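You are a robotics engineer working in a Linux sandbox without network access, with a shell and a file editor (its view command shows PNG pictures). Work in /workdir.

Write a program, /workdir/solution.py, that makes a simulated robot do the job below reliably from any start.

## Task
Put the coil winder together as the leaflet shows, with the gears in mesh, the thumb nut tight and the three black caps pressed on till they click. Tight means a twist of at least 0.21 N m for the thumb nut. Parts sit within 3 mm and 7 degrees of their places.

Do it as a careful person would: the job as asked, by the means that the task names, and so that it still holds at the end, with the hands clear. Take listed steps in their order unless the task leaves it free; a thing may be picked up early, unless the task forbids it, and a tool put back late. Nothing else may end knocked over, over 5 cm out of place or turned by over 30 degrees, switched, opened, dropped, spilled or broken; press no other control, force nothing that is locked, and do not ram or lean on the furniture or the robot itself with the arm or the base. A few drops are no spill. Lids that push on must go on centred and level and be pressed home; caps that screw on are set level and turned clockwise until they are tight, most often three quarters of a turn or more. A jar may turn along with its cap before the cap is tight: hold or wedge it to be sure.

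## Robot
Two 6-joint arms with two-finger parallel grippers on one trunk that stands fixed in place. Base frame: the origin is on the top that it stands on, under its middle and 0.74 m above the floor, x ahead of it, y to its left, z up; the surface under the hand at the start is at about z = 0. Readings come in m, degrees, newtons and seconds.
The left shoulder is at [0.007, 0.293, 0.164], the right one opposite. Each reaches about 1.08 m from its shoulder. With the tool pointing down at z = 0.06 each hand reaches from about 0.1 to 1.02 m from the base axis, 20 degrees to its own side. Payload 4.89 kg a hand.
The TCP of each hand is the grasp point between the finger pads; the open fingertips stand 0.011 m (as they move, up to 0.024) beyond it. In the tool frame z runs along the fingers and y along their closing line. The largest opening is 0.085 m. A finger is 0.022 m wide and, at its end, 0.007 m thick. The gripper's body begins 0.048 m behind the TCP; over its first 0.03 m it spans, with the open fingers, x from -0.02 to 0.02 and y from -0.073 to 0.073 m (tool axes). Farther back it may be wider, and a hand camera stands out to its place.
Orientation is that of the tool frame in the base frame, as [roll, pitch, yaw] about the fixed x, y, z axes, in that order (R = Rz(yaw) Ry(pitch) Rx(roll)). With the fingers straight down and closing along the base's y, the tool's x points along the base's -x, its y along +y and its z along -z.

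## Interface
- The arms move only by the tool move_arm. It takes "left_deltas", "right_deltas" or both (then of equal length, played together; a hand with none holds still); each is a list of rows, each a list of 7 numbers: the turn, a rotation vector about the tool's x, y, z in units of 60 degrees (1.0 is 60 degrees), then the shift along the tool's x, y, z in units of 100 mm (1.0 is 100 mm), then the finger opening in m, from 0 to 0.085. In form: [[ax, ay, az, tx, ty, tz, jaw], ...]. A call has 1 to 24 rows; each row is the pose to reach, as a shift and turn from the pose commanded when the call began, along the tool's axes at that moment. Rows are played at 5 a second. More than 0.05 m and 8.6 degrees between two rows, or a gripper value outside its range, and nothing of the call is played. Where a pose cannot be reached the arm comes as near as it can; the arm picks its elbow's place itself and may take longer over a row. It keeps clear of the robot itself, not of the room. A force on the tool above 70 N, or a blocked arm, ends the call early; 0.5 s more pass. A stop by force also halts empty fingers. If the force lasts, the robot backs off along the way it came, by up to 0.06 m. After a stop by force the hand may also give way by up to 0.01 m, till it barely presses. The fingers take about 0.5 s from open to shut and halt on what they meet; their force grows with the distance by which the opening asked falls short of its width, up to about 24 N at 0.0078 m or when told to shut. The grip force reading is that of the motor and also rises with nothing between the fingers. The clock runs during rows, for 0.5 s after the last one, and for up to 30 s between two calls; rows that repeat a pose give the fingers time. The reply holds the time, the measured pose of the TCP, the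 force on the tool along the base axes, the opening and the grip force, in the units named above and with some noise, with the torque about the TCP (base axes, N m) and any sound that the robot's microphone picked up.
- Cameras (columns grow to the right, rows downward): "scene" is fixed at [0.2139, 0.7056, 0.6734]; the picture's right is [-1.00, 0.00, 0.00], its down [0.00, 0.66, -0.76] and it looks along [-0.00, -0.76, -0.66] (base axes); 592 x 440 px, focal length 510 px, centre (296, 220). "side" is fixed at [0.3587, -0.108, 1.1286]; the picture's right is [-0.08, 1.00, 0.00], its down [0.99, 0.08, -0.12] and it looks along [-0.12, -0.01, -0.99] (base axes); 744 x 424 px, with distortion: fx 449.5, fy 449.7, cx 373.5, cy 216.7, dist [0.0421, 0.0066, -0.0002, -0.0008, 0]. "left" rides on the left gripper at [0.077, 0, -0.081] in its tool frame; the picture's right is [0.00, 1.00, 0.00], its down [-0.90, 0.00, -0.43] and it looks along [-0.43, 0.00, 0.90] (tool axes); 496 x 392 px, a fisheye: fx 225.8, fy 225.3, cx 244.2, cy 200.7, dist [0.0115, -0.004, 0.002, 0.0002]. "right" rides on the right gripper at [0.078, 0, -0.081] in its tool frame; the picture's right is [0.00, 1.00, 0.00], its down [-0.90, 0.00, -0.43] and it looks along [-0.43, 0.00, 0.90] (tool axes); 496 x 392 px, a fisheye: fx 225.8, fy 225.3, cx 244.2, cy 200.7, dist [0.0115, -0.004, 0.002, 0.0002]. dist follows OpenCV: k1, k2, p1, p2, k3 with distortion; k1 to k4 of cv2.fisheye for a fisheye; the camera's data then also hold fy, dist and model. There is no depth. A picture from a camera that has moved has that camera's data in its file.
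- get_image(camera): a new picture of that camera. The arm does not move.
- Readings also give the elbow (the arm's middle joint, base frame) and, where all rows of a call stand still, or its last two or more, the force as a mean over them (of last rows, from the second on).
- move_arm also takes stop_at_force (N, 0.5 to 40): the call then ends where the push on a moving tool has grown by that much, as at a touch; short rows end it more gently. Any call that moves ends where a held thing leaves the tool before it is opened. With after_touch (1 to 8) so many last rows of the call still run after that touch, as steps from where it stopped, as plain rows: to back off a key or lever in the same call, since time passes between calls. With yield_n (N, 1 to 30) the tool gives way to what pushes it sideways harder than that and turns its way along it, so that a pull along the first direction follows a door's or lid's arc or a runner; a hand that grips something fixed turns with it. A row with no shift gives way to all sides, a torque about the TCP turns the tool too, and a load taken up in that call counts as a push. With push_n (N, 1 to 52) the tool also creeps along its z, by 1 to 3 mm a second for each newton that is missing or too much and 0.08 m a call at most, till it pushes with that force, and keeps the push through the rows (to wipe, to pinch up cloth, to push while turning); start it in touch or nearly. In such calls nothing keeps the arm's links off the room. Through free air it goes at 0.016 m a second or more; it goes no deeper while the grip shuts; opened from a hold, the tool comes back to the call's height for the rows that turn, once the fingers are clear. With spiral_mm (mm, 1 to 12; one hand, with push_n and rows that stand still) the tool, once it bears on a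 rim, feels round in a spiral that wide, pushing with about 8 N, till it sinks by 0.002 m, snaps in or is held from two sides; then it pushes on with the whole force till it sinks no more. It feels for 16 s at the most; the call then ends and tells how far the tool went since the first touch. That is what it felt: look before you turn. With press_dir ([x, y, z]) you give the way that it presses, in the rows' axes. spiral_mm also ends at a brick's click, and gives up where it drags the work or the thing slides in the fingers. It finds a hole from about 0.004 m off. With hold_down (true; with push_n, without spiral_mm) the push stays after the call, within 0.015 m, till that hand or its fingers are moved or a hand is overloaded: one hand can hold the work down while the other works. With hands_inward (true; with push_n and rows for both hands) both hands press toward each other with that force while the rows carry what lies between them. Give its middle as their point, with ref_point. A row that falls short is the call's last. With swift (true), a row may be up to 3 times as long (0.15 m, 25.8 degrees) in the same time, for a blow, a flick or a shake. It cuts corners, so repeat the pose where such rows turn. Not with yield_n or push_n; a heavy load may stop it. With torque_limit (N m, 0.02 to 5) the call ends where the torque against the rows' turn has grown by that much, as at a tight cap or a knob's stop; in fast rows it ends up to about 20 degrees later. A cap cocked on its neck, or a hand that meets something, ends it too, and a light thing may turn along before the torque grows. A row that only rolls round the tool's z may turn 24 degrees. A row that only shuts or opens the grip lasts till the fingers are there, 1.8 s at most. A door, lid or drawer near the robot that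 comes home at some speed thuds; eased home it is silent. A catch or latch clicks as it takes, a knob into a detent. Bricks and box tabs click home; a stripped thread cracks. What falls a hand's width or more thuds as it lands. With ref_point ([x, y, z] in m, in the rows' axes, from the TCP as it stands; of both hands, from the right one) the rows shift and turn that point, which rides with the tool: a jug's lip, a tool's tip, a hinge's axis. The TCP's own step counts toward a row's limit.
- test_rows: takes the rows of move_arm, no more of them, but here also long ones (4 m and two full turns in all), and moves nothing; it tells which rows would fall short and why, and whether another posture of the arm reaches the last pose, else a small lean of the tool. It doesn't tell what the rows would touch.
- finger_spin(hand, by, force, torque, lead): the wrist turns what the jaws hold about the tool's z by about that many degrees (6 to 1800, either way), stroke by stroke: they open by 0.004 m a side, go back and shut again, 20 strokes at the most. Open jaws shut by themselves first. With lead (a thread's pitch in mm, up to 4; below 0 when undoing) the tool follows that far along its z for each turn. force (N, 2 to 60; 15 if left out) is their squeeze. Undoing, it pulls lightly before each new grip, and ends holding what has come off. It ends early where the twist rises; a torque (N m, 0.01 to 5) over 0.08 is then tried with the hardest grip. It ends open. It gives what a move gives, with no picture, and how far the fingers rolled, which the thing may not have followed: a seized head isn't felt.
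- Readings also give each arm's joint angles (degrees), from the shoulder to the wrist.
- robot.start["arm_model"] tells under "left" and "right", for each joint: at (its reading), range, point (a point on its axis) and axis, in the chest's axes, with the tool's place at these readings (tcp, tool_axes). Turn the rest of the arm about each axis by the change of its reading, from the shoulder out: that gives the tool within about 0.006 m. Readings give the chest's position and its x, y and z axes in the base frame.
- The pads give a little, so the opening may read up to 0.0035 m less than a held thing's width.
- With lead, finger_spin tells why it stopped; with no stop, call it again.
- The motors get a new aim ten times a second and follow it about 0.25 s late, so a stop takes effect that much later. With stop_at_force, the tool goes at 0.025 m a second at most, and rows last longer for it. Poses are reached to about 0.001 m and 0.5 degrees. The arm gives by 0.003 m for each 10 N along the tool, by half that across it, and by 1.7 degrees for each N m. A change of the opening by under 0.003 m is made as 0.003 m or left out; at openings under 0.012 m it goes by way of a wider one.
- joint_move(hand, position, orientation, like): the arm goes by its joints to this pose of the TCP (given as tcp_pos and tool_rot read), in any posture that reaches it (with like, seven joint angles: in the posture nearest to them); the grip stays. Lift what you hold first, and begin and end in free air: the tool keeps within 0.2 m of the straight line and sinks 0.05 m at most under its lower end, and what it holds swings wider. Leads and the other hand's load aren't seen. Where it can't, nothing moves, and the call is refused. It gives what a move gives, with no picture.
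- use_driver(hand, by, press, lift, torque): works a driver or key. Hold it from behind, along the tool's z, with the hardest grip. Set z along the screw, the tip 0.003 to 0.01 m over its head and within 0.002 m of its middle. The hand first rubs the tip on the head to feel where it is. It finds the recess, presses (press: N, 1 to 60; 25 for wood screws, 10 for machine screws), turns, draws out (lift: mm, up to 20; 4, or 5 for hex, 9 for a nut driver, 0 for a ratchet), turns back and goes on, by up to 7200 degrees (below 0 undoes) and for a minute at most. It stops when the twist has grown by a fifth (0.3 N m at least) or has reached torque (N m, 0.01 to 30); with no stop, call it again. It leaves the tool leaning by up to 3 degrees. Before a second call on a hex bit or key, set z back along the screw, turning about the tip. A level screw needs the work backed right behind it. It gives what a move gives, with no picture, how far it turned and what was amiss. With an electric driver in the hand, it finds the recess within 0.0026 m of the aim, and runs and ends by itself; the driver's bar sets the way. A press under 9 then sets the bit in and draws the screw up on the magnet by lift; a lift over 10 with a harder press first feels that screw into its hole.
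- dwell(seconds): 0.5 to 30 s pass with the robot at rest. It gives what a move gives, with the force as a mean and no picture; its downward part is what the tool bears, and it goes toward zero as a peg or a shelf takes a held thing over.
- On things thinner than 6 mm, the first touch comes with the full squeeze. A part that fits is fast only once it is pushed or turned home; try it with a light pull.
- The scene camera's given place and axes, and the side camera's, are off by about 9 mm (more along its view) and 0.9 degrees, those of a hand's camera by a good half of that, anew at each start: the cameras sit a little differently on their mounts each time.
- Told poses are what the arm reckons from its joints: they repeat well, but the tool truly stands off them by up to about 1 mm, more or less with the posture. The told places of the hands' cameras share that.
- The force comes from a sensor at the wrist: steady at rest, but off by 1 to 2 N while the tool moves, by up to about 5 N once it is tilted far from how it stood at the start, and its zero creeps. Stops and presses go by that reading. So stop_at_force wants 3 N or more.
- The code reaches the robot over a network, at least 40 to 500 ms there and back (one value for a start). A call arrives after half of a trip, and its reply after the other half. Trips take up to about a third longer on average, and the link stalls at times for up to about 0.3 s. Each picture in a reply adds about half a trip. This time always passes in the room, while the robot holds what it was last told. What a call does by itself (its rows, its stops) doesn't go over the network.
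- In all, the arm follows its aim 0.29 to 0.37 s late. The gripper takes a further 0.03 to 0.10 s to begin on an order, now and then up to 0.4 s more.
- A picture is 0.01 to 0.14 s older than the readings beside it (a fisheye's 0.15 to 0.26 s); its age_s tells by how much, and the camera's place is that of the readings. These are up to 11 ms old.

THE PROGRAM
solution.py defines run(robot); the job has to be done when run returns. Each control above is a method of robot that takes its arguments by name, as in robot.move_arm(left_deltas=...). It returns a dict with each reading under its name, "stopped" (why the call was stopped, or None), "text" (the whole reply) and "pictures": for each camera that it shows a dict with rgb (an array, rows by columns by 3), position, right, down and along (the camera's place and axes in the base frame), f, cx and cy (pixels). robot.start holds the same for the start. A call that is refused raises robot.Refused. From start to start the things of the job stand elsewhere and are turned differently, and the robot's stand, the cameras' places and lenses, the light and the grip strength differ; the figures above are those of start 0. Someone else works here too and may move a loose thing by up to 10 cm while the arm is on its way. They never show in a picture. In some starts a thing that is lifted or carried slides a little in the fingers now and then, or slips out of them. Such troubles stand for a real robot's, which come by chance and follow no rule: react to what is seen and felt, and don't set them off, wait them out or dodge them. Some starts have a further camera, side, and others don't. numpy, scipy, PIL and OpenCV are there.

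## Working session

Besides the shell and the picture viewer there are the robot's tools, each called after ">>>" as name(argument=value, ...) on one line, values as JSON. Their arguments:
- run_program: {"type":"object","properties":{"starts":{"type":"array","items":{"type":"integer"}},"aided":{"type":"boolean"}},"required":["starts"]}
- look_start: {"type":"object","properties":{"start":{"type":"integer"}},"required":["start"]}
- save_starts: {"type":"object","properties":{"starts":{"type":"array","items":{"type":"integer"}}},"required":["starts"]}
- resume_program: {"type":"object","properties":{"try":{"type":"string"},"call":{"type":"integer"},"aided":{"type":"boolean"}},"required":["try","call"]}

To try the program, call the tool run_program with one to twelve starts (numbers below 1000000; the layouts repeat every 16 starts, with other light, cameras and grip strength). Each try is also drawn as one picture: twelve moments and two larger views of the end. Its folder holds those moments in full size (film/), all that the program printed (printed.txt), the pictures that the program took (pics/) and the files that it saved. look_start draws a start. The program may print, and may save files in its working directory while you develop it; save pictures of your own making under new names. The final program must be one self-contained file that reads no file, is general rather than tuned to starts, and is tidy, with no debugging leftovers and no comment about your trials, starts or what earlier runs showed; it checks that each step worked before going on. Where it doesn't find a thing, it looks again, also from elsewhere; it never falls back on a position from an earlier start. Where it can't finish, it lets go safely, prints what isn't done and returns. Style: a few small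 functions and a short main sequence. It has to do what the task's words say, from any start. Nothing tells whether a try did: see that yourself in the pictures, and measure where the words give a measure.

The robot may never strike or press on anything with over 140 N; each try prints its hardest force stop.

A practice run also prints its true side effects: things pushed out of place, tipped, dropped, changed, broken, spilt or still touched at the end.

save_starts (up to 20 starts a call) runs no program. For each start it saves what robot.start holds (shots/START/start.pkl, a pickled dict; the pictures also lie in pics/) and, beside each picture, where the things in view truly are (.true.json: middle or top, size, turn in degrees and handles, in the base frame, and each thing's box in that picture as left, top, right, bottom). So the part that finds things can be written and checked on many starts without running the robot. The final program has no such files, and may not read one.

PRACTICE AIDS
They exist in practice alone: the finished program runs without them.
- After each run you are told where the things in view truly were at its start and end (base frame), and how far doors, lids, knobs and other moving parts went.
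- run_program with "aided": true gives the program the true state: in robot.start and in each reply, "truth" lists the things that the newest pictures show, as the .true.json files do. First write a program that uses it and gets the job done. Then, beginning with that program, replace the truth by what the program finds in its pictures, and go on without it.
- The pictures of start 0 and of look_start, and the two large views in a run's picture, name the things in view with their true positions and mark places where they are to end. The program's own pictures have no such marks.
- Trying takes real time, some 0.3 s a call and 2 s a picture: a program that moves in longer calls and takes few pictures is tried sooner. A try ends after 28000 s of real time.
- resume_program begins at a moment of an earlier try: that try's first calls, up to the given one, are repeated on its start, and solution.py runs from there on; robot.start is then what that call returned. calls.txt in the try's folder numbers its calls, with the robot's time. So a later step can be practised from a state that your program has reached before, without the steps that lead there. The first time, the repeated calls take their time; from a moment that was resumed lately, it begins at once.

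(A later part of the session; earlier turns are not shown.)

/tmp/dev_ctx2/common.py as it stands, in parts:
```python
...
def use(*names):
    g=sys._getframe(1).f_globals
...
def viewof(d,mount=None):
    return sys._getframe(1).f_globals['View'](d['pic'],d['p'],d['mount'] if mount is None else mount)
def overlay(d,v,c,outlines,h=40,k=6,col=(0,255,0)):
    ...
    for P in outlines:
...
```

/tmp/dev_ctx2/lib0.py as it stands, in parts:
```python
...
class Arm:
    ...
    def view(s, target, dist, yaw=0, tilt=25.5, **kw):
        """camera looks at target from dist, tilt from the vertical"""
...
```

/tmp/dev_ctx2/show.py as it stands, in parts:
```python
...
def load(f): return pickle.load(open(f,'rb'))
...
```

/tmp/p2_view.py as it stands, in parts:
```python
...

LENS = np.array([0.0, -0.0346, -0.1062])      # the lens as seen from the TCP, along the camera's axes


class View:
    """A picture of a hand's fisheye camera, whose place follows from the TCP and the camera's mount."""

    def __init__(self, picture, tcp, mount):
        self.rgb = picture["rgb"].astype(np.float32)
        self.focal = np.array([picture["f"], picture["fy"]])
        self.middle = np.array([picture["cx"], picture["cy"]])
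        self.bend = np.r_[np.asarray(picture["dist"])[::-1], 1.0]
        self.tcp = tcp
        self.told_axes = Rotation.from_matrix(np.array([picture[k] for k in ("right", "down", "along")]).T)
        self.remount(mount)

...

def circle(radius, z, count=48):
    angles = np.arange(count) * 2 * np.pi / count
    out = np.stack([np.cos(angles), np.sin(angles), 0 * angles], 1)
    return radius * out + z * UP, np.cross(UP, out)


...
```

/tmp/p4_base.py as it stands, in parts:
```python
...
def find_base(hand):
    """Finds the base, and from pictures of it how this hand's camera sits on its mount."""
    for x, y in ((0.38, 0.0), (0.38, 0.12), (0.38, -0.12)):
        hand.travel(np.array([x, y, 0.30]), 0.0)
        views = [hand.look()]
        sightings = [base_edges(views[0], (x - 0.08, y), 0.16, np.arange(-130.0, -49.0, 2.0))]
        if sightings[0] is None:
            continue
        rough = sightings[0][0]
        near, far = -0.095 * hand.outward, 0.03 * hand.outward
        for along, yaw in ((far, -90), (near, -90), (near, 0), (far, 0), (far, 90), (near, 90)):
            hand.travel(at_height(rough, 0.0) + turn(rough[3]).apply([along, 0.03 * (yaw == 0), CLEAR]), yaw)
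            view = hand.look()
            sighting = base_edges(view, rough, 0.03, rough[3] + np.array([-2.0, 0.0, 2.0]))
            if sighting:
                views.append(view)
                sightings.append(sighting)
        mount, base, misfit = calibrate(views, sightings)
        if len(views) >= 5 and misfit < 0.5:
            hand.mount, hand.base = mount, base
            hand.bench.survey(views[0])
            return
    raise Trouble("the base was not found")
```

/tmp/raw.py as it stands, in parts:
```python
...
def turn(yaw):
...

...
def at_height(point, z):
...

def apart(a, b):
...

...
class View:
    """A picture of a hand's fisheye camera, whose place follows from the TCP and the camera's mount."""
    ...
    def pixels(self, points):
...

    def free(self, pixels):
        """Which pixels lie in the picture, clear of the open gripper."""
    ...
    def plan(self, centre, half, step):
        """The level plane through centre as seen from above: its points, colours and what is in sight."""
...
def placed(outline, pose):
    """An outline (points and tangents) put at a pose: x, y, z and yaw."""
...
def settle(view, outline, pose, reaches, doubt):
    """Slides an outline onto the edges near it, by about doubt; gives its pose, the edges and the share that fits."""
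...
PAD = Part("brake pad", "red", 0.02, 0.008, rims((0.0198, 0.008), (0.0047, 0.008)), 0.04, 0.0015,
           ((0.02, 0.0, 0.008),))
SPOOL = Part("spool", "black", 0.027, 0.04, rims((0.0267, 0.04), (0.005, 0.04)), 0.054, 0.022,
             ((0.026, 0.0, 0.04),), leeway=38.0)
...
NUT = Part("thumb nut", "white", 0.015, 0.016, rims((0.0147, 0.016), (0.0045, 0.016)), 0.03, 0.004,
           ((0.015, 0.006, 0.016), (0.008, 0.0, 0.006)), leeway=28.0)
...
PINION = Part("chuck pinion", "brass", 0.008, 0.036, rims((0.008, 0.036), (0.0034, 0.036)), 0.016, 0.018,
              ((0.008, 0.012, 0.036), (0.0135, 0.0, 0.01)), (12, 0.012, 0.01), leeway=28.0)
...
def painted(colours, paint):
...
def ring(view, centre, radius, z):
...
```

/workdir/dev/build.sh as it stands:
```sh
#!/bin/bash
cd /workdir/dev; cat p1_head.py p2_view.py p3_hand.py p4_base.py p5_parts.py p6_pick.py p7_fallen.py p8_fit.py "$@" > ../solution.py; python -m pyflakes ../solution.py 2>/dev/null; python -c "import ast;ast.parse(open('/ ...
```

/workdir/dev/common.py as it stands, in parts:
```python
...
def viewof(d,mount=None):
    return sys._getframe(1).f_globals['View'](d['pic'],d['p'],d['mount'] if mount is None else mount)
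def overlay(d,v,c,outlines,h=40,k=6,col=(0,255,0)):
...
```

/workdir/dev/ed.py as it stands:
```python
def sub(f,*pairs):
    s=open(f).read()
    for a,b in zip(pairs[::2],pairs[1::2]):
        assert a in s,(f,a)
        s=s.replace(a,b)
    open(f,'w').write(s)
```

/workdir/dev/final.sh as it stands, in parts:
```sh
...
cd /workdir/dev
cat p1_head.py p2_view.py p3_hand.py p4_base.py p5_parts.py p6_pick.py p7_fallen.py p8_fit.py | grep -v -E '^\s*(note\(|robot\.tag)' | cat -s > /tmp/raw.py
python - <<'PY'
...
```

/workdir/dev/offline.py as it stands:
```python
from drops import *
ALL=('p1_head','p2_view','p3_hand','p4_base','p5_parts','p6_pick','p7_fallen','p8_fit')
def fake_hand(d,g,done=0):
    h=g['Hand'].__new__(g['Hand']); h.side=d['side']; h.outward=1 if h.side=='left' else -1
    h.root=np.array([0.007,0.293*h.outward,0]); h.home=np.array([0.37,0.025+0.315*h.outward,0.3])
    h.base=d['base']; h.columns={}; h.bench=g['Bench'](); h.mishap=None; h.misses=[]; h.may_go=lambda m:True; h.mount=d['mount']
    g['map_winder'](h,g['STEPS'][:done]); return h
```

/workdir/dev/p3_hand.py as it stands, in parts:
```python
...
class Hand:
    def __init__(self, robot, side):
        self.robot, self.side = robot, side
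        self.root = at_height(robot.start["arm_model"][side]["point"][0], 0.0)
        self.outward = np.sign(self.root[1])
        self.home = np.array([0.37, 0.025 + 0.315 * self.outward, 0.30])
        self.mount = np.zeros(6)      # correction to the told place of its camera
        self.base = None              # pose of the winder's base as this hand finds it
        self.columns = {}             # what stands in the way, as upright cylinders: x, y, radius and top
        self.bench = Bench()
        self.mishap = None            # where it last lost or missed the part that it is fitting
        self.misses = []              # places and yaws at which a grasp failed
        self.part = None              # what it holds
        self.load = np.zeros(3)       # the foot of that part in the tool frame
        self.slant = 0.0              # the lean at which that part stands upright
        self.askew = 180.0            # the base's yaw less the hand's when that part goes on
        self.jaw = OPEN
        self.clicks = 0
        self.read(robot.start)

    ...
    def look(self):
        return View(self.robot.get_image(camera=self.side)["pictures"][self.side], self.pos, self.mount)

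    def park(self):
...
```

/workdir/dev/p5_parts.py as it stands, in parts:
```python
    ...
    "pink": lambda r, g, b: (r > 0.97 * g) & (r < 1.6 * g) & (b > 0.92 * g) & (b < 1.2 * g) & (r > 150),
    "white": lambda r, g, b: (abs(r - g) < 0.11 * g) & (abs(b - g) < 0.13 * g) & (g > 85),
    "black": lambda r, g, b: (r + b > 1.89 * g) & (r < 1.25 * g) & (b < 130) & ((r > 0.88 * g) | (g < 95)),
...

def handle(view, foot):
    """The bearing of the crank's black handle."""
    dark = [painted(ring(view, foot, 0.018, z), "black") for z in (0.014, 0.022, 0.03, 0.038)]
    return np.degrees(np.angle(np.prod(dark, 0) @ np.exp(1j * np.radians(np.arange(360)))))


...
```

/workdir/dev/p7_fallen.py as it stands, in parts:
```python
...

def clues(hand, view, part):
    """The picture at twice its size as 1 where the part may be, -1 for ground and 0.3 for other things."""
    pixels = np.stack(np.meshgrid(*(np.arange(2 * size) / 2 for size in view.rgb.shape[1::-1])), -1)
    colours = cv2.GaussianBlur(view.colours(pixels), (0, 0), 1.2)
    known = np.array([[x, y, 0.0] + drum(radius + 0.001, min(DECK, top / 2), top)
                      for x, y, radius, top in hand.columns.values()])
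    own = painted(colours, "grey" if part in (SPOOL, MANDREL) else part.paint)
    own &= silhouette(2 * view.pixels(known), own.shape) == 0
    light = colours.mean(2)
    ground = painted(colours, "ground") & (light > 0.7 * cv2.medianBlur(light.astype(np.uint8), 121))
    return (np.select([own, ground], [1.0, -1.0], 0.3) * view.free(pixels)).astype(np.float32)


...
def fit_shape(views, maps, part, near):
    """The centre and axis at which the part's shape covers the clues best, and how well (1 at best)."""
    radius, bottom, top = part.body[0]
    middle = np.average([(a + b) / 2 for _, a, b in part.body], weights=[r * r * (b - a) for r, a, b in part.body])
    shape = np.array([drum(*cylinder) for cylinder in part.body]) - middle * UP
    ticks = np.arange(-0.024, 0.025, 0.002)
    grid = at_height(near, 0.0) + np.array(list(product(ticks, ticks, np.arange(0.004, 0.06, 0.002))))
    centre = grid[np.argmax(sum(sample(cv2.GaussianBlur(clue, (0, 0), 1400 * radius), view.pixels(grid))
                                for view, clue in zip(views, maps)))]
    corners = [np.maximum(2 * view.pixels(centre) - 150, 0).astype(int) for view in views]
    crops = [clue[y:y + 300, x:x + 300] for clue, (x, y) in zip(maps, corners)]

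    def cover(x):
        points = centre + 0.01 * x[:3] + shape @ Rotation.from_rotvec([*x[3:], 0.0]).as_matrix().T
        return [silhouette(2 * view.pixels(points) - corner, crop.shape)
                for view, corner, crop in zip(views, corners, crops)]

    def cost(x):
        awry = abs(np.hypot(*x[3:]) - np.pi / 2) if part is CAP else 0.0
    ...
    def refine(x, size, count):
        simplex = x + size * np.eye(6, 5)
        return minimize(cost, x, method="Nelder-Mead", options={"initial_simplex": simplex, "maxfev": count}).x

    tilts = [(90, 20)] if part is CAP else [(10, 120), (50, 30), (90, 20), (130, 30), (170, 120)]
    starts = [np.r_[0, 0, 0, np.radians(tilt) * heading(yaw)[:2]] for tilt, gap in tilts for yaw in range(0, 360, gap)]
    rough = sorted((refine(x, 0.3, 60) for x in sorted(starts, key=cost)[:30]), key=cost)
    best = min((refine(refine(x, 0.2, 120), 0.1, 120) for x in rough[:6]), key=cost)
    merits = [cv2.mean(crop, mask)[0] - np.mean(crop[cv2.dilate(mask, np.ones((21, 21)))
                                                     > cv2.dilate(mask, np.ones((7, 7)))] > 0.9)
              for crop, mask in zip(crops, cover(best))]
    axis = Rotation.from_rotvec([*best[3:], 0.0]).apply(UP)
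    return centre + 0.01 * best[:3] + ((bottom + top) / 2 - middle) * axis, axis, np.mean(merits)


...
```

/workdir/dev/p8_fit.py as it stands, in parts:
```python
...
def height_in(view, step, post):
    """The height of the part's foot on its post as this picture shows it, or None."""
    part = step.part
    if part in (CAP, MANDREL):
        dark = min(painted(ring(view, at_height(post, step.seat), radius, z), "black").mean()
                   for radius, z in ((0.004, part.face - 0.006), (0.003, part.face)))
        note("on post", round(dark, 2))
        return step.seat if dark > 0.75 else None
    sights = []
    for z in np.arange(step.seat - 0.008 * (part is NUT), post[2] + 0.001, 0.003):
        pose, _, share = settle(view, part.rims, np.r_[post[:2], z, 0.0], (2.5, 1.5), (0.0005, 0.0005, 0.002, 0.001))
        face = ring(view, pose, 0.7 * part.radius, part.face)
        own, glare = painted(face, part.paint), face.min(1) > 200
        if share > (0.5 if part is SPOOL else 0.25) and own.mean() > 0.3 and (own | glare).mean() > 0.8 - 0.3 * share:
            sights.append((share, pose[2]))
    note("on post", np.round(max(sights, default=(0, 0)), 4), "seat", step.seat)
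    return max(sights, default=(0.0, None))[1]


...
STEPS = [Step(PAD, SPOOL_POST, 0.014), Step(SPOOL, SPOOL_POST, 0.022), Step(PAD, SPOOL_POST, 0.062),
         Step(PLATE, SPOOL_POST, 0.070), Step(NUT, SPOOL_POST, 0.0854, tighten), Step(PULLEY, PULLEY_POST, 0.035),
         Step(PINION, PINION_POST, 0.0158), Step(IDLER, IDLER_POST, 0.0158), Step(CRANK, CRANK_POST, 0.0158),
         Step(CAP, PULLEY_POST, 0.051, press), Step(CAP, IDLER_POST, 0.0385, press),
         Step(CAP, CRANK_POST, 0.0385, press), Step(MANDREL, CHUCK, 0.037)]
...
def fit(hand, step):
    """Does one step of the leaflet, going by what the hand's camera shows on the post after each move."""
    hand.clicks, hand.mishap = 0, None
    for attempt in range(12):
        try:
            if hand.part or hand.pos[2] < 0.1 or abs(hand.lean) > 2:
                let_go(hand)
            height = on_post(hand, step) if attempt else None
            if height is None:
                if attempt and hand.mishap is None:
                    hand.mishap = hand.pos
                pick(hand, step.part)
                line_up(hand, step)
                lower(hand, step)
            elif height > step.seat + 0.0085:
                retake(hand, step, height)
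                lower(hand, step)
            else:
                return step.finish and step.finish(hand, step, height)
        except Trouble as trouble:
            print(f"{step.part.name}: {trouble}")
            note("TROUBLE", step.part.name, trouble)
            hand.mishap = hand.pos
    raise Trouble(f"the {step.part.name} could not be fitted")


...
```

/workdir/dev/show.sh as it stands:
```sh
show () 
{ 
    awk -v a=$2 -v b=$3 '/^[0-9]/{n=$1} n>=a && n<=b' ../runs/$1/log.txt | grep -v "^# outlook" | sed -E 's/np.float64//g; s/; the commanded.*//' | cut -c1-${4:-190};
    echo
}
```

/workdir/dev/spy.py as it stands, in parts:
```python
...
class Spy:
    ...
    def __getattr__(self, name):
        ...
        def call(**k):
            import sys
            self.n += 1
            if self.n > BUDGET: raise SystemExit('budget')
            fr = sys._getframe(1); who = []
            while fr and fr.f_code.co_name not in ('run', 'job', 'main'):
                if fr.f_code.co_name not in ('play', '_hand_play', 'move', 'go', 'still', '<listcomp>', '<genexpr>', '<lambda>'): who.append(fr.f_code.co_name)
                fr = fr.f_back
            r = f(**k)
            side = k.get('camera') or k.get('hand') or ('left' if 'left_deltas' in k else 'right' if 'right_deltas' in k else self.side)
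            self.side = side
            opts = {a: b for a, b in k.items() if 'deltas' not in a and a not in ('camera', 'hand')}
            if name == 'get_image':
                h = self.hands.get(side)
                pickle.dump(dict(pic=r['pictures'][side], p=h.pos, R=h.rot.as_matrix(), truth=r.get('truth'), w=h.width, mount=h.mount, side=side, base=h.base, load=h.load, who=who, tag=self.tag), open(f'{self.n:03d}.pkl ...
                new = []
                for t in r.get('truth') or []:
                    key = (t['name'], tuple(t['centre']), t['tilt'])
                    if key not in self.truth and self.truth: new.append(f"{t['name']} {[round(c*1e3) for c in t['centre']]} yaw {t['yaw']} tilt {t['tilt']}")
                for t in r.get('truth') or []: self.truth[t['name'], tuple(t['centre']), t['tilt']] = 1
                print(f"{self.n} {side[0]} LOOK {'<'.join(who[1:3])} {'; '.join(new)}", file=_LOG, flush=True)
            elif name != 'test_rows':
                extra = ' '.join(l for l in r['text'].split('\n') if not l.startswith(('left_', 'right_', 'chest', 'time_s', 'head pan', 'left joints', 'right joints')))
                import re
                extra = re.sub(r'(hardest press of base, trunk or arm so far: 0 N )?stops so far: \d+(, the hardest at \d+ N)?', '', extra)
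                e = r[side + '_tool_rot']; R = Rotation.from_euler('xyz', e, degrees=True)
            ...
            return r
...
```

```bash
cd /workdir/dev; cat > t43.py <<'EOF'
from offline import *
use(*ALL)
out=[]
for s in range(200,260):
    st=pickle.load(open(f'/workdir/shots/{s}/start.pkl','rb'))
    for side in ('left','right'):
        v=View(st['pictures'][side],np.array(st[side+'_tcp_pos']),np.zeros(6))
        px=np.stack(np.meshgrid(np.arange(0,496,2),np.arange(0,392,2)),-1); c=v.rgb[px[...,1],px[...,0]]; fr=v.free(px)
        m=fr&painted(c,'mat')&(c[...,1]>30)
        mat=np.median(c[m],0)
        g=cv2.cvtColor(st['pictures'][side]['rgb'],cv2.COLOR_RGB2GRAY).astype(np.float32)
        noise=np.median(abs(g-cv2.GaussianBlur(g,(0,0),1.5))[px[...,1],px[...,0]][m])
        sharp=np.percentile(np.hypot(cv2.Sobel(g,cv2.CV_32F,1,0),cv2.Sobel(g,cv2.CV_32F,0,1))[px[...,1],px[...,0]][fr],99.5)
        out.append((s,side=='left',mat[0]/mat[1],mat[2]/mat[1],mat[1],m.sum()/fr.sum(),noise,sharp))
o=np.array(out); print(np.percentile(o[:,2:],[0,5,50,95,100],axis=0))
for k,name in ((2,'r/g'),(3,'b/g'),(4,'g'),(6,'noise'),(7,'sharp')):
    i=o[:,k].argsort(); print(name,[(int(a[0]),'rl'[int(a[1])],round(a[k],2)) for a in o[np.r_[i[:3],i[-3:]]]])
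np.save('/tmp/casts.npy',o)
EOF
python t43.py | sed 's/np.float64//g'
```

```text
[[  0.6818   0.8632  65.       0.3179   0.4977 239.0235]
 [  0.7211   0.9068  76.95     0.428    0.5887 288.6965]
 [  0.7647   0.9601  96.       0.5227   0.9107 427.5237]
 [  0.8157   1.0204 126.1      0.632    1.5068 555.0353]
 [  0.8482   1.07   133.       0.687    1.6567 628.7375]]
r/g [(213, 'r', (0.68)), (220, 'r', (0.7)), (200, 'r', (0.71)), (252, 'l', (0.83)), (219, 'r', (0.85)), (214, 'r', (0.85))]
b/g [(219, 'l', (0.86)), (219, 'r', (0.87)), (221, 'l', (0.88)), (220, 'r', (1.03)), (258, 'r', (1.03)), (231, 'l', (1.07))]
g [(208, 'l', (65.0)), (205, 'l', (70.0)), (221, 'r', (72.0)), (213, 'l', (130.0)), (254, 'l', (130.0)), (234, 'l', (133.0))]
noise [(243, 'l', (0.5)), (242, 'l', (0.54)), (208, 'l', (0.54)), (246, 'l', (1.62)), (201, 'r', (1.65)), (215, 'l', (1.66))]
sharp [(208, 'l', (239.02)), (242, 'l', (257.53)), (252, 'l', (271.34)), (238, 'r', (600.14)), (214, 'r', (603.31)), (234, 'r', (628.74))]
```

```bash
cd /workdir/dev; cat > t44.py <<'EOF'
from offline import *
use(*ALL)
import collections
rows=pickle.load(open('/tmp/cols.pkl','rb'))
def tint(v):
    _,c,seen=v.plan(at_height(v.place,0.0),0.25,0.004)
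    r,g,b=np.moveaxis(c,-1,0)
    return np.median(c[seen&(r<0.93*g)&(b<1.2*g)&(g>30)],0)
T={}
for run in sorted(glob.glob('/workdir/runs/0[012][0-9]_start*')):
    st=run.split('_')[-1]
    for f in sorted(glob.glob(run+'/[0-9]*.pkl'),key=lambda f:int(os.path.basename(f)[:-4]))[:16]:
        d=pickle.load(open(f,'rb'))
        if not isinstance(d,dict) or 'who' not in d: continue
        if 'find_base' in d['who'] and d['p'][2]>0.29 and (st,d['side']) not in T: T[st,d['side']]=tint(viewof(d))
print(len(T)); t=np.array(list(T.values())); ref=np.median(t/t[:,1:2],0); print(ref,np.percentile(t/t[:,1:2],[0,50,100],axis=0),np.percentile(t[:,1],[0,50,100]))
pickle.dump(T,open('/tmp/T.pkl','wb'))
def ch(c): return np.stack([c[:,0]/c[:,1],c[:,2]/c[:,1]],1)
P=[0.5,5,50,95,99.5]
np.set_printoptions(precision=2)
for n in sorted({r[1] for r in rows})+['mat']:
    R=[r for r in rows if (r[1]==n or n=='mat') and (r[0].split('/')[0].split('_')[1],r[2]) in T and not np.isnan(r[4][0])]
    col=np.array([r[3 if n!='mat' else 4] for r in R]); t=np.array([T[r[0].split('/')[0].split('_')[1],r[2]] for r in R])
    print(n,len(R),'g',np.percentile(col[:,1],P),'norm',np.percentile(col[:,1]/t[:,1]*np.median(t[:,1]),P))
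    for lab,x in (('raw',ch(col)),('/tint',ch(col)/ch(t)*ref[[0,2]])):
        print('   ',lab.ljust(6),'r/g',np.percentile(x[:,0],P),'b/g',np.percentile(x[:,1],P))
EOF
python t44.py
```

```text
43
[0.7601 1.     0.9578] [[0.7137 1.     0.8987]
 [0.7601 1.     0.9578]
 [0.8084 1.     1.0066]] [ 76.8435  98.0629 112.7934]
brake pad 633 g [37.75 51.04 66.59 83.25 91.02] norm [33.34 49.51 67.1  79.83 85.93]
    raw    r/g [0.99 2.37 2.52 2.66 2.74] b/g [0.9  0.93 0.98 1.09 1.15]
    /tint  r/g [1.02 2.41 2.52 2.62 2.65] b/g [0.92 0.93 0.98 1.07 1.14]
chuck pinion 189 g [ 80.08 100.06 150.64 245.62 253.47] norm [ 67.98  96.75 145.32 242.77 268.53]
    raw    r/g [0.96 1.   1.26 1.36 1.41] b/g [0.34 0.37 0.43 0.82 0.95]
    /tint  r/g [0.98 1.   1.28 1.36 1.39] b/g [0.35 0.37 0.43 0.83 0.95]
crank gear 351 g [ 97.72 105.66 138.62 197.34 217.62] norm [ 91.56 105.08 136.46 173.52 188.26]
    raw    r/g [1.15 1.19 1.3  1.36 1.41] b/g [0.2  0.22 0.29 0.49 0.51]
    /tint  r/g [1.14 1.16 1.32 1.37 1.38] b/g [0.2  0.22 0.29 0.49 0.51]
guide pulley 1034 g [ 36.66 142.83 218.1  254.86 255.  ] norm [ 34.21 141.65 218.66 272.58 303.02]
    raw    r/g [0.94 1.   1.13 1.43 1.54] b/g [0.96 0.99 1.03 1.09 1.2 ]
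    /tint  r/g [0.9  0.94 1.12 1.44 1.51] b/g [0.97 0.99 1.04 1.07 1.2 ]
idler gear 403 g [114.01 133.67 184.73 238.37 247.88] norm [100.44 128.41 181.22 223.63 239.85]
    raw    r/g [0.96 0.99 1.02 1.07 1.1 ] b/g [0.85 0.89 0.94 0.99 1.01]
    /tint  r/g [0.96 0.99 1.04 1.06 1.07] b/g [0.89 0.9  0.94 0.98 1.02]
pressure plate 761 g [ 61.65 109.18 234.31 254.93 255.  ] norm [ 65.51 110.3  216.24 280.16 292.44]
    raw    r/g [0.97 1.   1.04 1.38 1.45] b/g [0.35 0.37 0.5  0.97 1.08]
    /tint  r/g [0.94 0.95 1.05 1.37 1.39] b/g [0.36 0.37 0.5  0.97 1.07]
push cap 1881 g [ 30.96  40.88  61.94  90.69 101.34] norm [29.5  40.71 61.76 83.47 91.55]
    raw    r/g [0.71 0.76 0.92 1.01 1.06] b/g [0.96 1.   1.22 1.64 1.77]
    /tint  r/g [0.74 0.79 0.93 1.01 1.04] b/g [0.97 1.   1.22 1.63 1.72]
thumb nut 694 g [122.23 152.9  245.32 255.   255.  ] norm [120.98 152.59 230.32 289.26 314.71]
    raw    r/g [0.96 0.97 1.   1.05 1.09] b/g [0.94 0.95 1.   1.03 1.06]
    /tint  r/g [0.94 0.94 1.01 1.04 1.06] b/g [0.94 0.97 1.   1.02 1.05]
wire spool 242 g [ 37.44  48.83  73.53  94.64 109.  ] norm [ 42.76  49.83  73.84  98.82 106.28]
    raw    r/g [0.95 0.97 1.02 1.07 1.09] b/g [0.96 0.98 1.02 1.08 1.1 ]
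    /tint  r/g [0.97 0.98 1.01 1.04 1.05] b/g [0.98 1.   1.02 1.06 1.08]
mat 6188 g [ 61.  69.  96. 122. 136.] norm [ 62.99  72.79  94.47 117.25 132.33]
    raw    r/g [0.68 0.7  0.74 0.79 0.82] b/g [0.89 0.92 0.95 0.98 1.01]
    /tint  r/g [0.69 0.71 0.74 0.78 0.81] b/g [0.93 0.94 0.95 0.96 0.98]
```

```bash
cd /workdir/dev; source show.sh; show 028_start100 439 450 150; show 028_start103 358 368 150; cat > t45.py <<'EOF'
from offline import *
use(*ALL)
NAMES={'spool':'wire spool'}
H={'brake pad':.004,'spool':.02,'pressure plate':.004,'thumb nut':.008,'guide pulley':.007,'chuck pinion':.018,'idler gear':.01,'crank gear':.019}
def note(*a): pass
cases=[]
for run in sorted(glob.glob('/workdir/runs/0[1-9][0-9]_start*')):
    for f in sorted(glob.glob(run+'/[0-9]*.pkl'),key=lambda f:int(os.path.basename(f)[:-4])):
        d=pickle.load(open(f,'rb'))
        if 'on_post' not in d.get('who',[]) or not d.get('truth') or not d.get('tag') or d['tag'] not in H: continue
        b=d['base']
        for k,s in enumerate(STEPS):
            post=b[:3]+turn(b[3]).apply(s.post)
            if s.part.name!=d['tag'] or apart(post,d['p'])>0.006: continue
            ts=[t for t in d['truth'] if t['name']==NAMES.get(s.part.name,s.part.name) and apart(t['centre'],post)<0.004 and t['centre'][2]>s.seat-0.003]
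            sp=any(t['name']=='wire spool' and apart(t['centre'],post)<0.004 for t in d['truth'])
            if s.part is PAD and (s.seat<0.03)==sp: continue
            cases.append((f,k,post,ts[0]['centre'][2]-H[s.part.name] if ts else None))
pickle.dump(cases,open('/tmp/onpost.pkl','wb')); print(len(cases))
EOF
python t45.py
```

```text
439 r 883s grip<close_on  p=[327.  -16.8  60.6] y=89.7 t=0.4 F=[-1.7, 0.2, -0.9] Tz=-0.01 w=8.0 g=4.7 
# TROUBLE idler gear it is not in the hand
440 r 884s grip<release  p=[327.  -16.8  60.6] y=89.7 t=0.4 F=[0.4, -0.6, -0.4] Tz=0.0 w=22.0 g=0.1 
441 r 886s rise<release  p=[326.9 -17.1 120.1] y=89.6 t=0.6 F=[0.3, -0.2, -1.6] Tz=-0.01 w=22.0 g=0.0 
442 r 887s rise<back_out  p=[326.6 -17.2 135.2] y=89.7 t=0.4 F=[0.0, -0.2, -1.1] Tz=-0.02 w=22.0 g=0.0 
443 r 888s travel<on_post  p=[326.7 -17.2 109.8] y=89.7 t=0.6 F=[0.7, -0.5, -0.4] Tz=0.01 w=84.8 g=0.1 
444 r 890s travel<on_post  p=[327.3 -16.3 109.7] y=90.2 t=0.1 F=[0.8, -0.7, -0.8] Tz=0.01 w=84.8 g=0.0 
445 r LOOK on_post<fit 
# on post [0.5962 0.0223] seat 0.0158
# STEP crank gear
446 r 891s travel<outlooks  p=[326.9 -16.5 135.2] y=90.2 t=0.1 F=[0.5, -0.5, -1.0] Tz=0.0 w=84.8 g=0.1 
447 r 894s travel<outlooks  p=[ 370.2 -289.9  134.5] y=0.2 t=0.2 F=[0.5, -0.5, -1.4] Tz=0.0 w=84.8 g=0.1 
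448 r 896s travel<outlooks  p=[ 369.2 -290.   299.8] y=-0.3 t=0.2 F=[0.5, -0.5, -1.5] Tz=0.0 w=84.8 g=0.0 
449 r LOOK outlooks<standing 

358 r 849s grip<close_on  p=[326.9 -16.8  65.4] y=89.8 t=0.1 F=[3.1, 2.2, 0.1] Tz=0.01 w=8.0 g=28.2 
# TROUBLE idler gear it is not in the hand
359 r 850s grip<release  p=[325.7 -17.2  65.4] y=89.8 t=0.1 F=[0.6, 0.3, -0.2] Tz=0.0 w=21.6 g=0.1 
360 r 852s rise<release  p=[325.9 -16.5 125.1] y=89.8 t=0.1 F=[0.7, -0.5, 0.0] Tz=-0.01 w=21.6 g=0.0 
361 r 854s rise<back_out  p=[325.8 -16.5 134.6] y=89.8 t=0.1 F=[0.3, 0.2, -0.1] Tz=-0.02 w=21.6 g=0.0 
362 r 856s travel<on_post  p=[325.8 -16.6 110.3] y=89.8 t=0.1 F=[0.6, 0.7, 0.4] Tz=-0.01 w=85.2 g=0.2 
363 r 857s travel<on_post  p=[326.7 -16.  110.3] y=90.3 t=0.4 F=[0.4, 0.6, 0.3] Tz=-0.02 w=85.2 g=0.1 
364 r LOOK on_post<fit 
# on post [0.5577 0.0234] seat 0.0158
# STEP crank gear
365 r 860s travel<outlooks  p=[326.3 -17.  134.8] y=90.3 t=0.4 F=[0.7, 0.0, 0.0] Tz=-0.01 w=85.2 g=0.0 
366 r 863s travel<outlooks  p=[ 369.7 -289.4  134. ] y=-0.2 t=0.3 F=[0.4, 0.2, 0.2] Tz=-0.01 w=85.2 g=0.0 
367 r 865s travel<outlooks  p=[ 370.  -290.   300.2] y=0.3 t=0.2 F=[0.2, -0.3, 0.3] Tz=-0.01 w=85.2 g=0.1 
368 r LOOK outlooks<standing 

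551
```

```bash
cd /workdir/dev; cat > t46.py <<'EOF'
from offline import *
use(*ALL)
def note(*a): pass
cases=pickle.load(open('/tmp/onpost.pkl','rb'))
out=[]
for f,k,post,z0 in cases:
    d=pickle.load(open(f,'rb')); view=viewof(d); step=STEPS[k]; part=step.part; S=[]
    for z in np.arange(step.seat - 0.008 * (part is NUT), post[2] + 0.001, 0.003):
        pose, _, share = settle(view, part.rims, np.r_[post[:2], z, 0.0], (2.5, 1.5), (0.0005, 0.0005, 0.002, 0.001))
        face = ring(view, pose, 0.7 * part.radius, part.face)
        own, glare = painted(face, part.paint), face.min(1) > 200
        ok=share > (0.5 if part is SPOOL else 0.25) and own.mean() > 0.3 and (own | glare).mean() > 0.8 - 0.3 * share
        R=part.body[0][0] if part is not PINION else part.radius
        inner=ring(view,pose,R*0.8,part.face); outer=ring(view,pose,R+0.003,part.face)
        S.append((pose[2],share,ok,own.mean(),(own|glare).mean(),(painted(inner,part.paint)|(inner.min(1)>200)).mean(),painted(outer,part.paint).mean()))
    out.append((f,k,z0,np.array(S)))
pickle.dump(out,open('/tmp/onpost2.pkl','wb'))
EOF
time python t46.py; cat > t47.py <<'EOF'
from offline import *
use(*ALL)
out=pickle.load(open('/tmp/onpost2.pkl','rb'))
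for name,score in (('share',lambda S:S[:,1]),('share+own',lambda S:S[:,1]+S[:,4]),('+in-out',lambda S:S[:,1]+S[:,5]-S[:,6]),('+2in',lambda S:S[:,1]+2*S[:,5])):
    print(name)
    for k in range(9):
        E=[]
        for f,kk,z0,S in out:
            if kk!=k or z0 is None: continue
            ok=S[:,2]>0
            E.append(S[ok][score(S)[ok].argmax(),0]-z0 if ok.any() else np.nan)
        E=np.array(E)*1e3; print('  ',STEPS[k].part.name.ljust(15),len(E),'none',np.isnan(E).sum(),np.nanpercentile(E,[0,5,50,95,100]).round(1),(abs(E)>4).sum())
for f,kk,z0,S in out:
    if f.endswith('028_start103/355.pkl'): print(S)
EOF
python t47.py
```

```text
share
   brake pad       36 none 0 [-1.3 -1.   4.4  6.3  6.7] 21
   spool           34 none 0 [0.6 0.8 1.8 2.4 2.6] 0
   brake pad       34 none 0 [-1.5 -1.  -0.1  1.6  2.1] 0
   pressure plate  37 none 0 [0.4 0.7 1.5 2.4 2.9] 0
   thumb nut       90 none 0 [-2.7  0.2  1.1  2.   6.3] 1
   guide pulley    31 none 0 [-1.2 -1.  -0.3  0.3  0.7] 0
   chuck pinion    39 none 0 [-1.1 -0.9 -0.2  2.2  2.5] 0
   idler gear      37 none 0 [-6.2 -1.6  5.   8.  13.1] 21
   crank gear      29 none 0 [-3.4 -3.3 -0.4  3.3  5.2] 1
share+own
   brake pad       36 none 0 [-1.3 -1.   4.4  6.3  6.7] 21
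   spool           34 none 0 [0.6 0.8 1.8 2.4 2.6] 0
   brake pad       34 none 0 [-1.5 -1.  -0.1  0.8  2.1] 0
   pressure plate  37 none 0 [0.4 0.7 1.5 2.4 2.9] 0
   thumb nut       90 none 0 [-2.7  0.2  1.1  2.   6.3] 1
   guide pulley    31 none 0 [-1.2 -1.  -0.3  0.3  0.7] 0
   chuck pinion    39 none 0 [-1.1 -0.9 -0.2  2.2  2.5] 0
   idler gear      37 none 0 [-6.2 -1.6  4.4  7.4  8.7] 20
   crank gear      29 none 0 [-3.4 -3.3 -0.4  3.3  5.2] 1
+in-out
   brake pad       36 none 0 [-1.3 -1.   4.4  6.3  6.7] 21
   spool           34 none 0 [0.6 0.8 1.8 2.5 2.6] 0
   brake pad       34 none 0 [-1.5 -1.  -0.1  0.4  2.1] 0
   pressure plate  37 none 0 [0.4 0.7 1.5 2.4 2.9] 0
   thumb nut       90 none 0 [-2.7  0.2  1.1  2.   6.3] 1
   guide pulley    31 none 0 [-1.2 -1.  -0.3  0.3  0.7] 0
   chuck pinion    39 none 0 [-1.1 -0.9 -0.2  2.2  2.5] 0
   idler gear      37 none 0 [-6.2 -2.2  3.5  7.1  7.8] 17
   crank gear      29 none 0 [-3.8 -3.4 -0.5  2.9  3.4] 0
+2in
   brake pad       36 none 0 [-1.3 -1.   4.4  6.3  6.7] 21
   spool           34 none 0 [0.6 0.8 1.8 2.4 2.6] 0
   brake pad       34 none 0 [-1.5 -1.  -0.   1.9  5.9] 1
   pressure plate  37 none 0 [0.4 0.7 1.5 2.4 2.9] 0
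   thumb nut       90 none 0 [-2.7  0.2  1.1  2.   6.3] 1
   guide pulley    31 none 0 [-1.2 -1.  -0.3  0.3  0.7] 0
   chuck pinion    39 none 0 [-1.1 -0.9 -0.2  2.2  2.5] 0
   idler gear      37 none 0 [-6.2 -2.2  3.1  7.1  7.8] 15
   crank gear      29 none 0 [-3.8 -3.6 -0.6  3.3  3.5] 0
[[0.0161 0.4615 1.     1.     1.     0.8639 0.2722]
 [0.0198 0.5192 1.     1.     1.     0.8611 0.2167]
 [0.0219 0.2308 0.     0.8333 0.8333 0.7694 0.375 ]
 [0.0257 0.4808 1.     0.7194 0.7194 0.7611 0.425 ]
 [0.026  0.5    1.     0.7194 0.7194 0.7583 0.4194]
 [0.0291 0.5577 1.     0.7    0.7    0.7444 0.3722]
 [0.0345 0.3462 0.     0.6722 0.6722 0.6417 0.4583]
 [0.0369 0.3462 0.     0.6667 0.6667 0.6    0.4417]
 [0.0408 0.2308 0.     0.6444 0.6444 0.6083 0.3611]
 [0.0504 0.3269 0.     0.6278 0.6278 0.625  0.3056]
 [0.0455 0.2885 0.     0.5917 0.5917 0.5667 0.3722]]
real	1m0.998s
user	1m0.658s
sys	0m0.195s
```

```bash
cd /workdir/dev; cat > t48.py <<'EOF'
from offline import *
use(*ALL)
def note(*a): pass
cases=pickle.load(open('/tmp/onpost.pkl','rb'))
E={6:[],7:[],8:[]}; ims=[]
for f,k,post,z0 in cases:
    if z0 is None: continue
    if k==0 and len(ims)<4 and '028' in f:
        d=pickle.load(open(f,'rb')); v=viewof(d); ims.append(overlay(d,v,at_height(post,0.02),[placed(PAD.rims,np.r_[post[:2],z0,0])[0]],40,4))
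    if k not in E: continue
    d=pickle.load(open(f,'rb')); view=viewof(d); step=STEPS[k]; part=step.part
    count,radius,z=part.lobes
    zs=np.arange(step.seat-0.004,post[2]+0.001,0.001)
    a=[np.linalg.norm(np.fft.fft(ring(view,at_height(post,h),radius,z),axis=0)[count])/180 for h in zs]
    i=np.argmax(a); far=abs(zs-zs[i])>0.005
    E[k].append(((zs[i]-z0)*1e3,a[i],np.max(np.array(a)[far])/a[i],(z0-step.seat)*1e3))
for k,e in E.items(): print(STEPS[k].part.name,len(e)); print(np.percentile(e,[0,5,50,95,100],axis=0).T.round(2))
cv2.imwrite('/workdir/v/a.png',np.hstack(ims)[...,::-1])
EOF
python t48.py
```

```text
chuck pinion 39
[[-1.2  -1.2  -0.2  -0.2   0.8 ]
 [30.2  35.18 48.71 73.36 75.74]
 [ 0.42  0.47  0.58  0.73  0.89]
 [ 0.2   0.2   0.2   0.2   0.2 ]]
idler gear 37
[[ -2.2   -1.4   -0.2   -0.2    0.8 ]
 [ 50.31  63.52  79.7  101.56 109.2 ]
 [  0.35   0.36   0.41   0.46   0.5 ]
 [  0.2    0.2    0.2    0.2    0.2 ]]
crank gear 29
[[-2.2  -2.2  -1.2  -0.2  -0.2 ]
 [47.95 51.99 66.82 84.86 86.06]
 [ 0.35  0.38  0.44  0.51  0.57]
 [ 0.2   0.2   0.2   0.2   0.2 ]]
```

View /workdir/v/a.png

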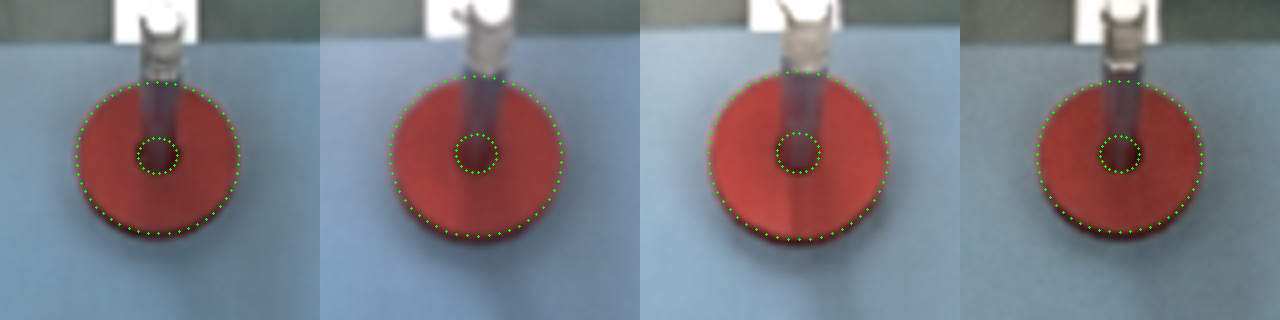

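```bash
cd /workdir/dev; python - <<'EOF'
from ed import sub
sub('p2_view.py', '''    def __init__(self, picture, tcp, mount):
        self.rgb = picture["rgb"].astype(np.float32)
''', '''    def __init__(self, picture, tcp, mount, gain):
        self.rgb = np.minimum(picture["rgb"] * gain, 255).astype(np.float32)
''', '''along the camera's axes

''', '''along the camera's axes
MAT = np.array([0.76, 1.0, 0.958])            # the colour of the bench's mat in neutral light

''', '''def circle(radius''', '''def white_balance(view):
    """The gains that take a camera's colour cast out, going by the mat."""
    _, colours, seen = view.plan(at_height(view.place, 0.0), 0.25, 0.004)
    r, g, b = np.moveaxis(colours, -1, 0)
    gain = MAT / np.median(colours[seen & (r < 0.95 * g) & (b < 1.2 * g) & (g > 30)], 0)
    return gain / gain.min()


def circle(radius''')
sub('p3_hand.py', '''        self.base = None  ''', '''        self.gain = np.ones(3)        # correction to its camera's colours
        self.base = None  ''', '''        return View(self.robot.get_image(camera=self.side)["pictures"][self.side], self.pos, self.mount)
''', '''        return View(self.robot.get_image(camera=self.side)["pictures"][self.side], self.pos, self.mount, self.gain)
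''')
sub('p4_base.py', '''        views = [hand.look()]
''', '''        hand.gain *= white_balance(hand.look())
        views = [hand.look()]
''', '''how this hand's camera sits on its mount."""''', '''how this hand's camera sits on its mount and renders colours."""''')
sub('p5_parts.py', '''(abs(r - g) < 0.11 * g) & (abs(b - g) < 0.13 * g) & (g > 85)''', '''(r > 0.89 * g) & (r < 1.12 * g) & (b > 0.82 * g) & (b < 1.13 * g) & (g > 85)''',
'''def handle(view, foot):''', '''def teeth(view, part, foot):
    """How clearly a gear's teeth show, if it stands here."""
    count, radius, z = part.lobes
    return np.linalg.norm(np.fft.fft(ring(view, foot, radius, z), axis=0)[count]) / 180


def handle(view, foot):''')
sub('p8_fit.py', '''    sights = []
    for z in''', '''    if part.lobes:
        sights = [(teeth(view, part, at_height(post, z)), z) for z in np.arange(step.seat - 0.002, post[2], 0.001)]
        note("on post", np.round(max(sights), 4), "seat", step.seat)
        return max(sights)[1] if max(sights)[0] > 22 else None
    sights = []
    for z in''', 'elif height > step.seat + 0.0085:', 'elif height > step.seat + (0.006 if step.part.lobes else 0.011):')
sub('spy.py', 'mount=h.mount,', 'mount=h.mount, gain=h.gain.copy(),')
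sub('common.py', "d['mount'] if mount is None else mount)", "d['mount'] if mount is None else mount,d.get('gain',1.0))")
EOF
cat > t49.py <<'EOF'
from offline import *
use(*ALL)
def note(*a): pass
# teeth strength where the gear is absent
A={6:[],7:[],8:[]}
for run in sorted(glob.glob('/workdir/runs/0[1-9][0-9]_start*')):
    for f in sorted(glob.glob(run+'/[0-9]*.pkl'),key=lambda f:int(os.path.basename(f)[:-4])):
        d=pickle.load(open(f,'rb'))
        if 'on_post' not in d.get('who',[]) or not d.get('truth') or not d.get('tag'): continue
        b=d['base']; v=None
        for k in A:
            s=STEPS[k]; post=b[:3]+turn(b[3]).apply(s.post)
            if apart(post,d['p'])>0.065 or d['p'][2]>0.12: continue
            if any(t['name']==s.part.name and apart(t['centre'],post)<0.02 for t in d['truth']): continue
            if not any(t['name']==s.part.name for t in d['truth']) and d['tag']!=s.part.name and [x.part.name for x in STEPS].index(d['tag'])>k: continue
            v=v or viewof(d)
            A[k].append((max(teeth(v,s.part,at_height(post,z)) for z in np.arange(s.seat-0.002,post[2],0.001)),f[14:],apart(post,d['p'])))
for k,a in A.items(): print(STEPS[k].part.name,len(a),[(round(x,1),f,round(e,3)) for x,f,e in sorted(a)[::-1][:4]], [round(x,1) for x,f,e in sorted(a)[::-1] if e<0.006][:5])
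EOF
python t49.py | sed 's/np.float64//g; s/np.float32//g'
```

```text
chuck pinion 125 [((17.5), '016_start10/4295.pkl', (0.056)), ((16.3), '016_start10/3323.pkl', (0.056)), ((15.3), '016_start10/5981.pkl', (0.0)), ((15.2), '016_start10/4034.pkl', (0.056))] [(15.3), (12.6), (12.4), (12.0), (11.9)]
idler gear 187 [((18.7), '028_start104/1441.pkl', (0.001)), ((18.4), '012_start10/304.pkl', (0.0)), ((16.2), '016_start12/1572.pkl', (0.001)), ((16.2), '016_start12/1615.pkl', (0.0))] [(18.7), (18.4), (16.2), (16.2), (15.9)]
crank gear 195 [((14.6), '016_start10/5538.pkl', (0.001)), ((13.8), '016_start10/2790.pkl', (0.0)), ((13.0), '021_start11/261.pkl', (0.0)), ((13.0), '016_start12/1735.pkl', (0.001))] [(14.6), (13.8), (13.0), (13.0), (13.0)]
```

```bash
cd /workdir/dev; python - <<'EOF'
from ed import sub
sub('p8_fit.py', 'max(sights)[0] > 22', 'max(sights)[0] > 23')
sub('p7_fallen.py', '''    corners = [np.maximum(2 * view.pixels(centre) - 150, 0).astype(int) for view in views]
''', '''    corners = [np.clip(2 * view.pixels(centre) - 150, 0, np.flip(maps[0].shape) - 300).astype(int) for view in views]
''', '''    merits = [cv2.mean(crop, mask)[0] - np.mean(crop[cv2.dilate(mask, np.ones((21, 21)))
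                                                     > cv2.dilate(mask, np.ones((7, 7)))] > 0.9)
              for crop, mask in zip(crops, cover(best))]
''', '''    merits = [cv2.mean(crop, mask)[0] - cv2.mean(np.float32(crop > 0.9), fringe(mask))[0]
              for crop, mask in zip(crops, cover(best))]
''', '''def clues(hand''', '''def fringe(mask):
    return cv2.dilate(mask, np.ones((21, 21))) - cv2.dilate(mask, np.ones((7, 7)))


def clues(hand''')
EOF
./build.sh spy.py
```

```text
(no output)
```

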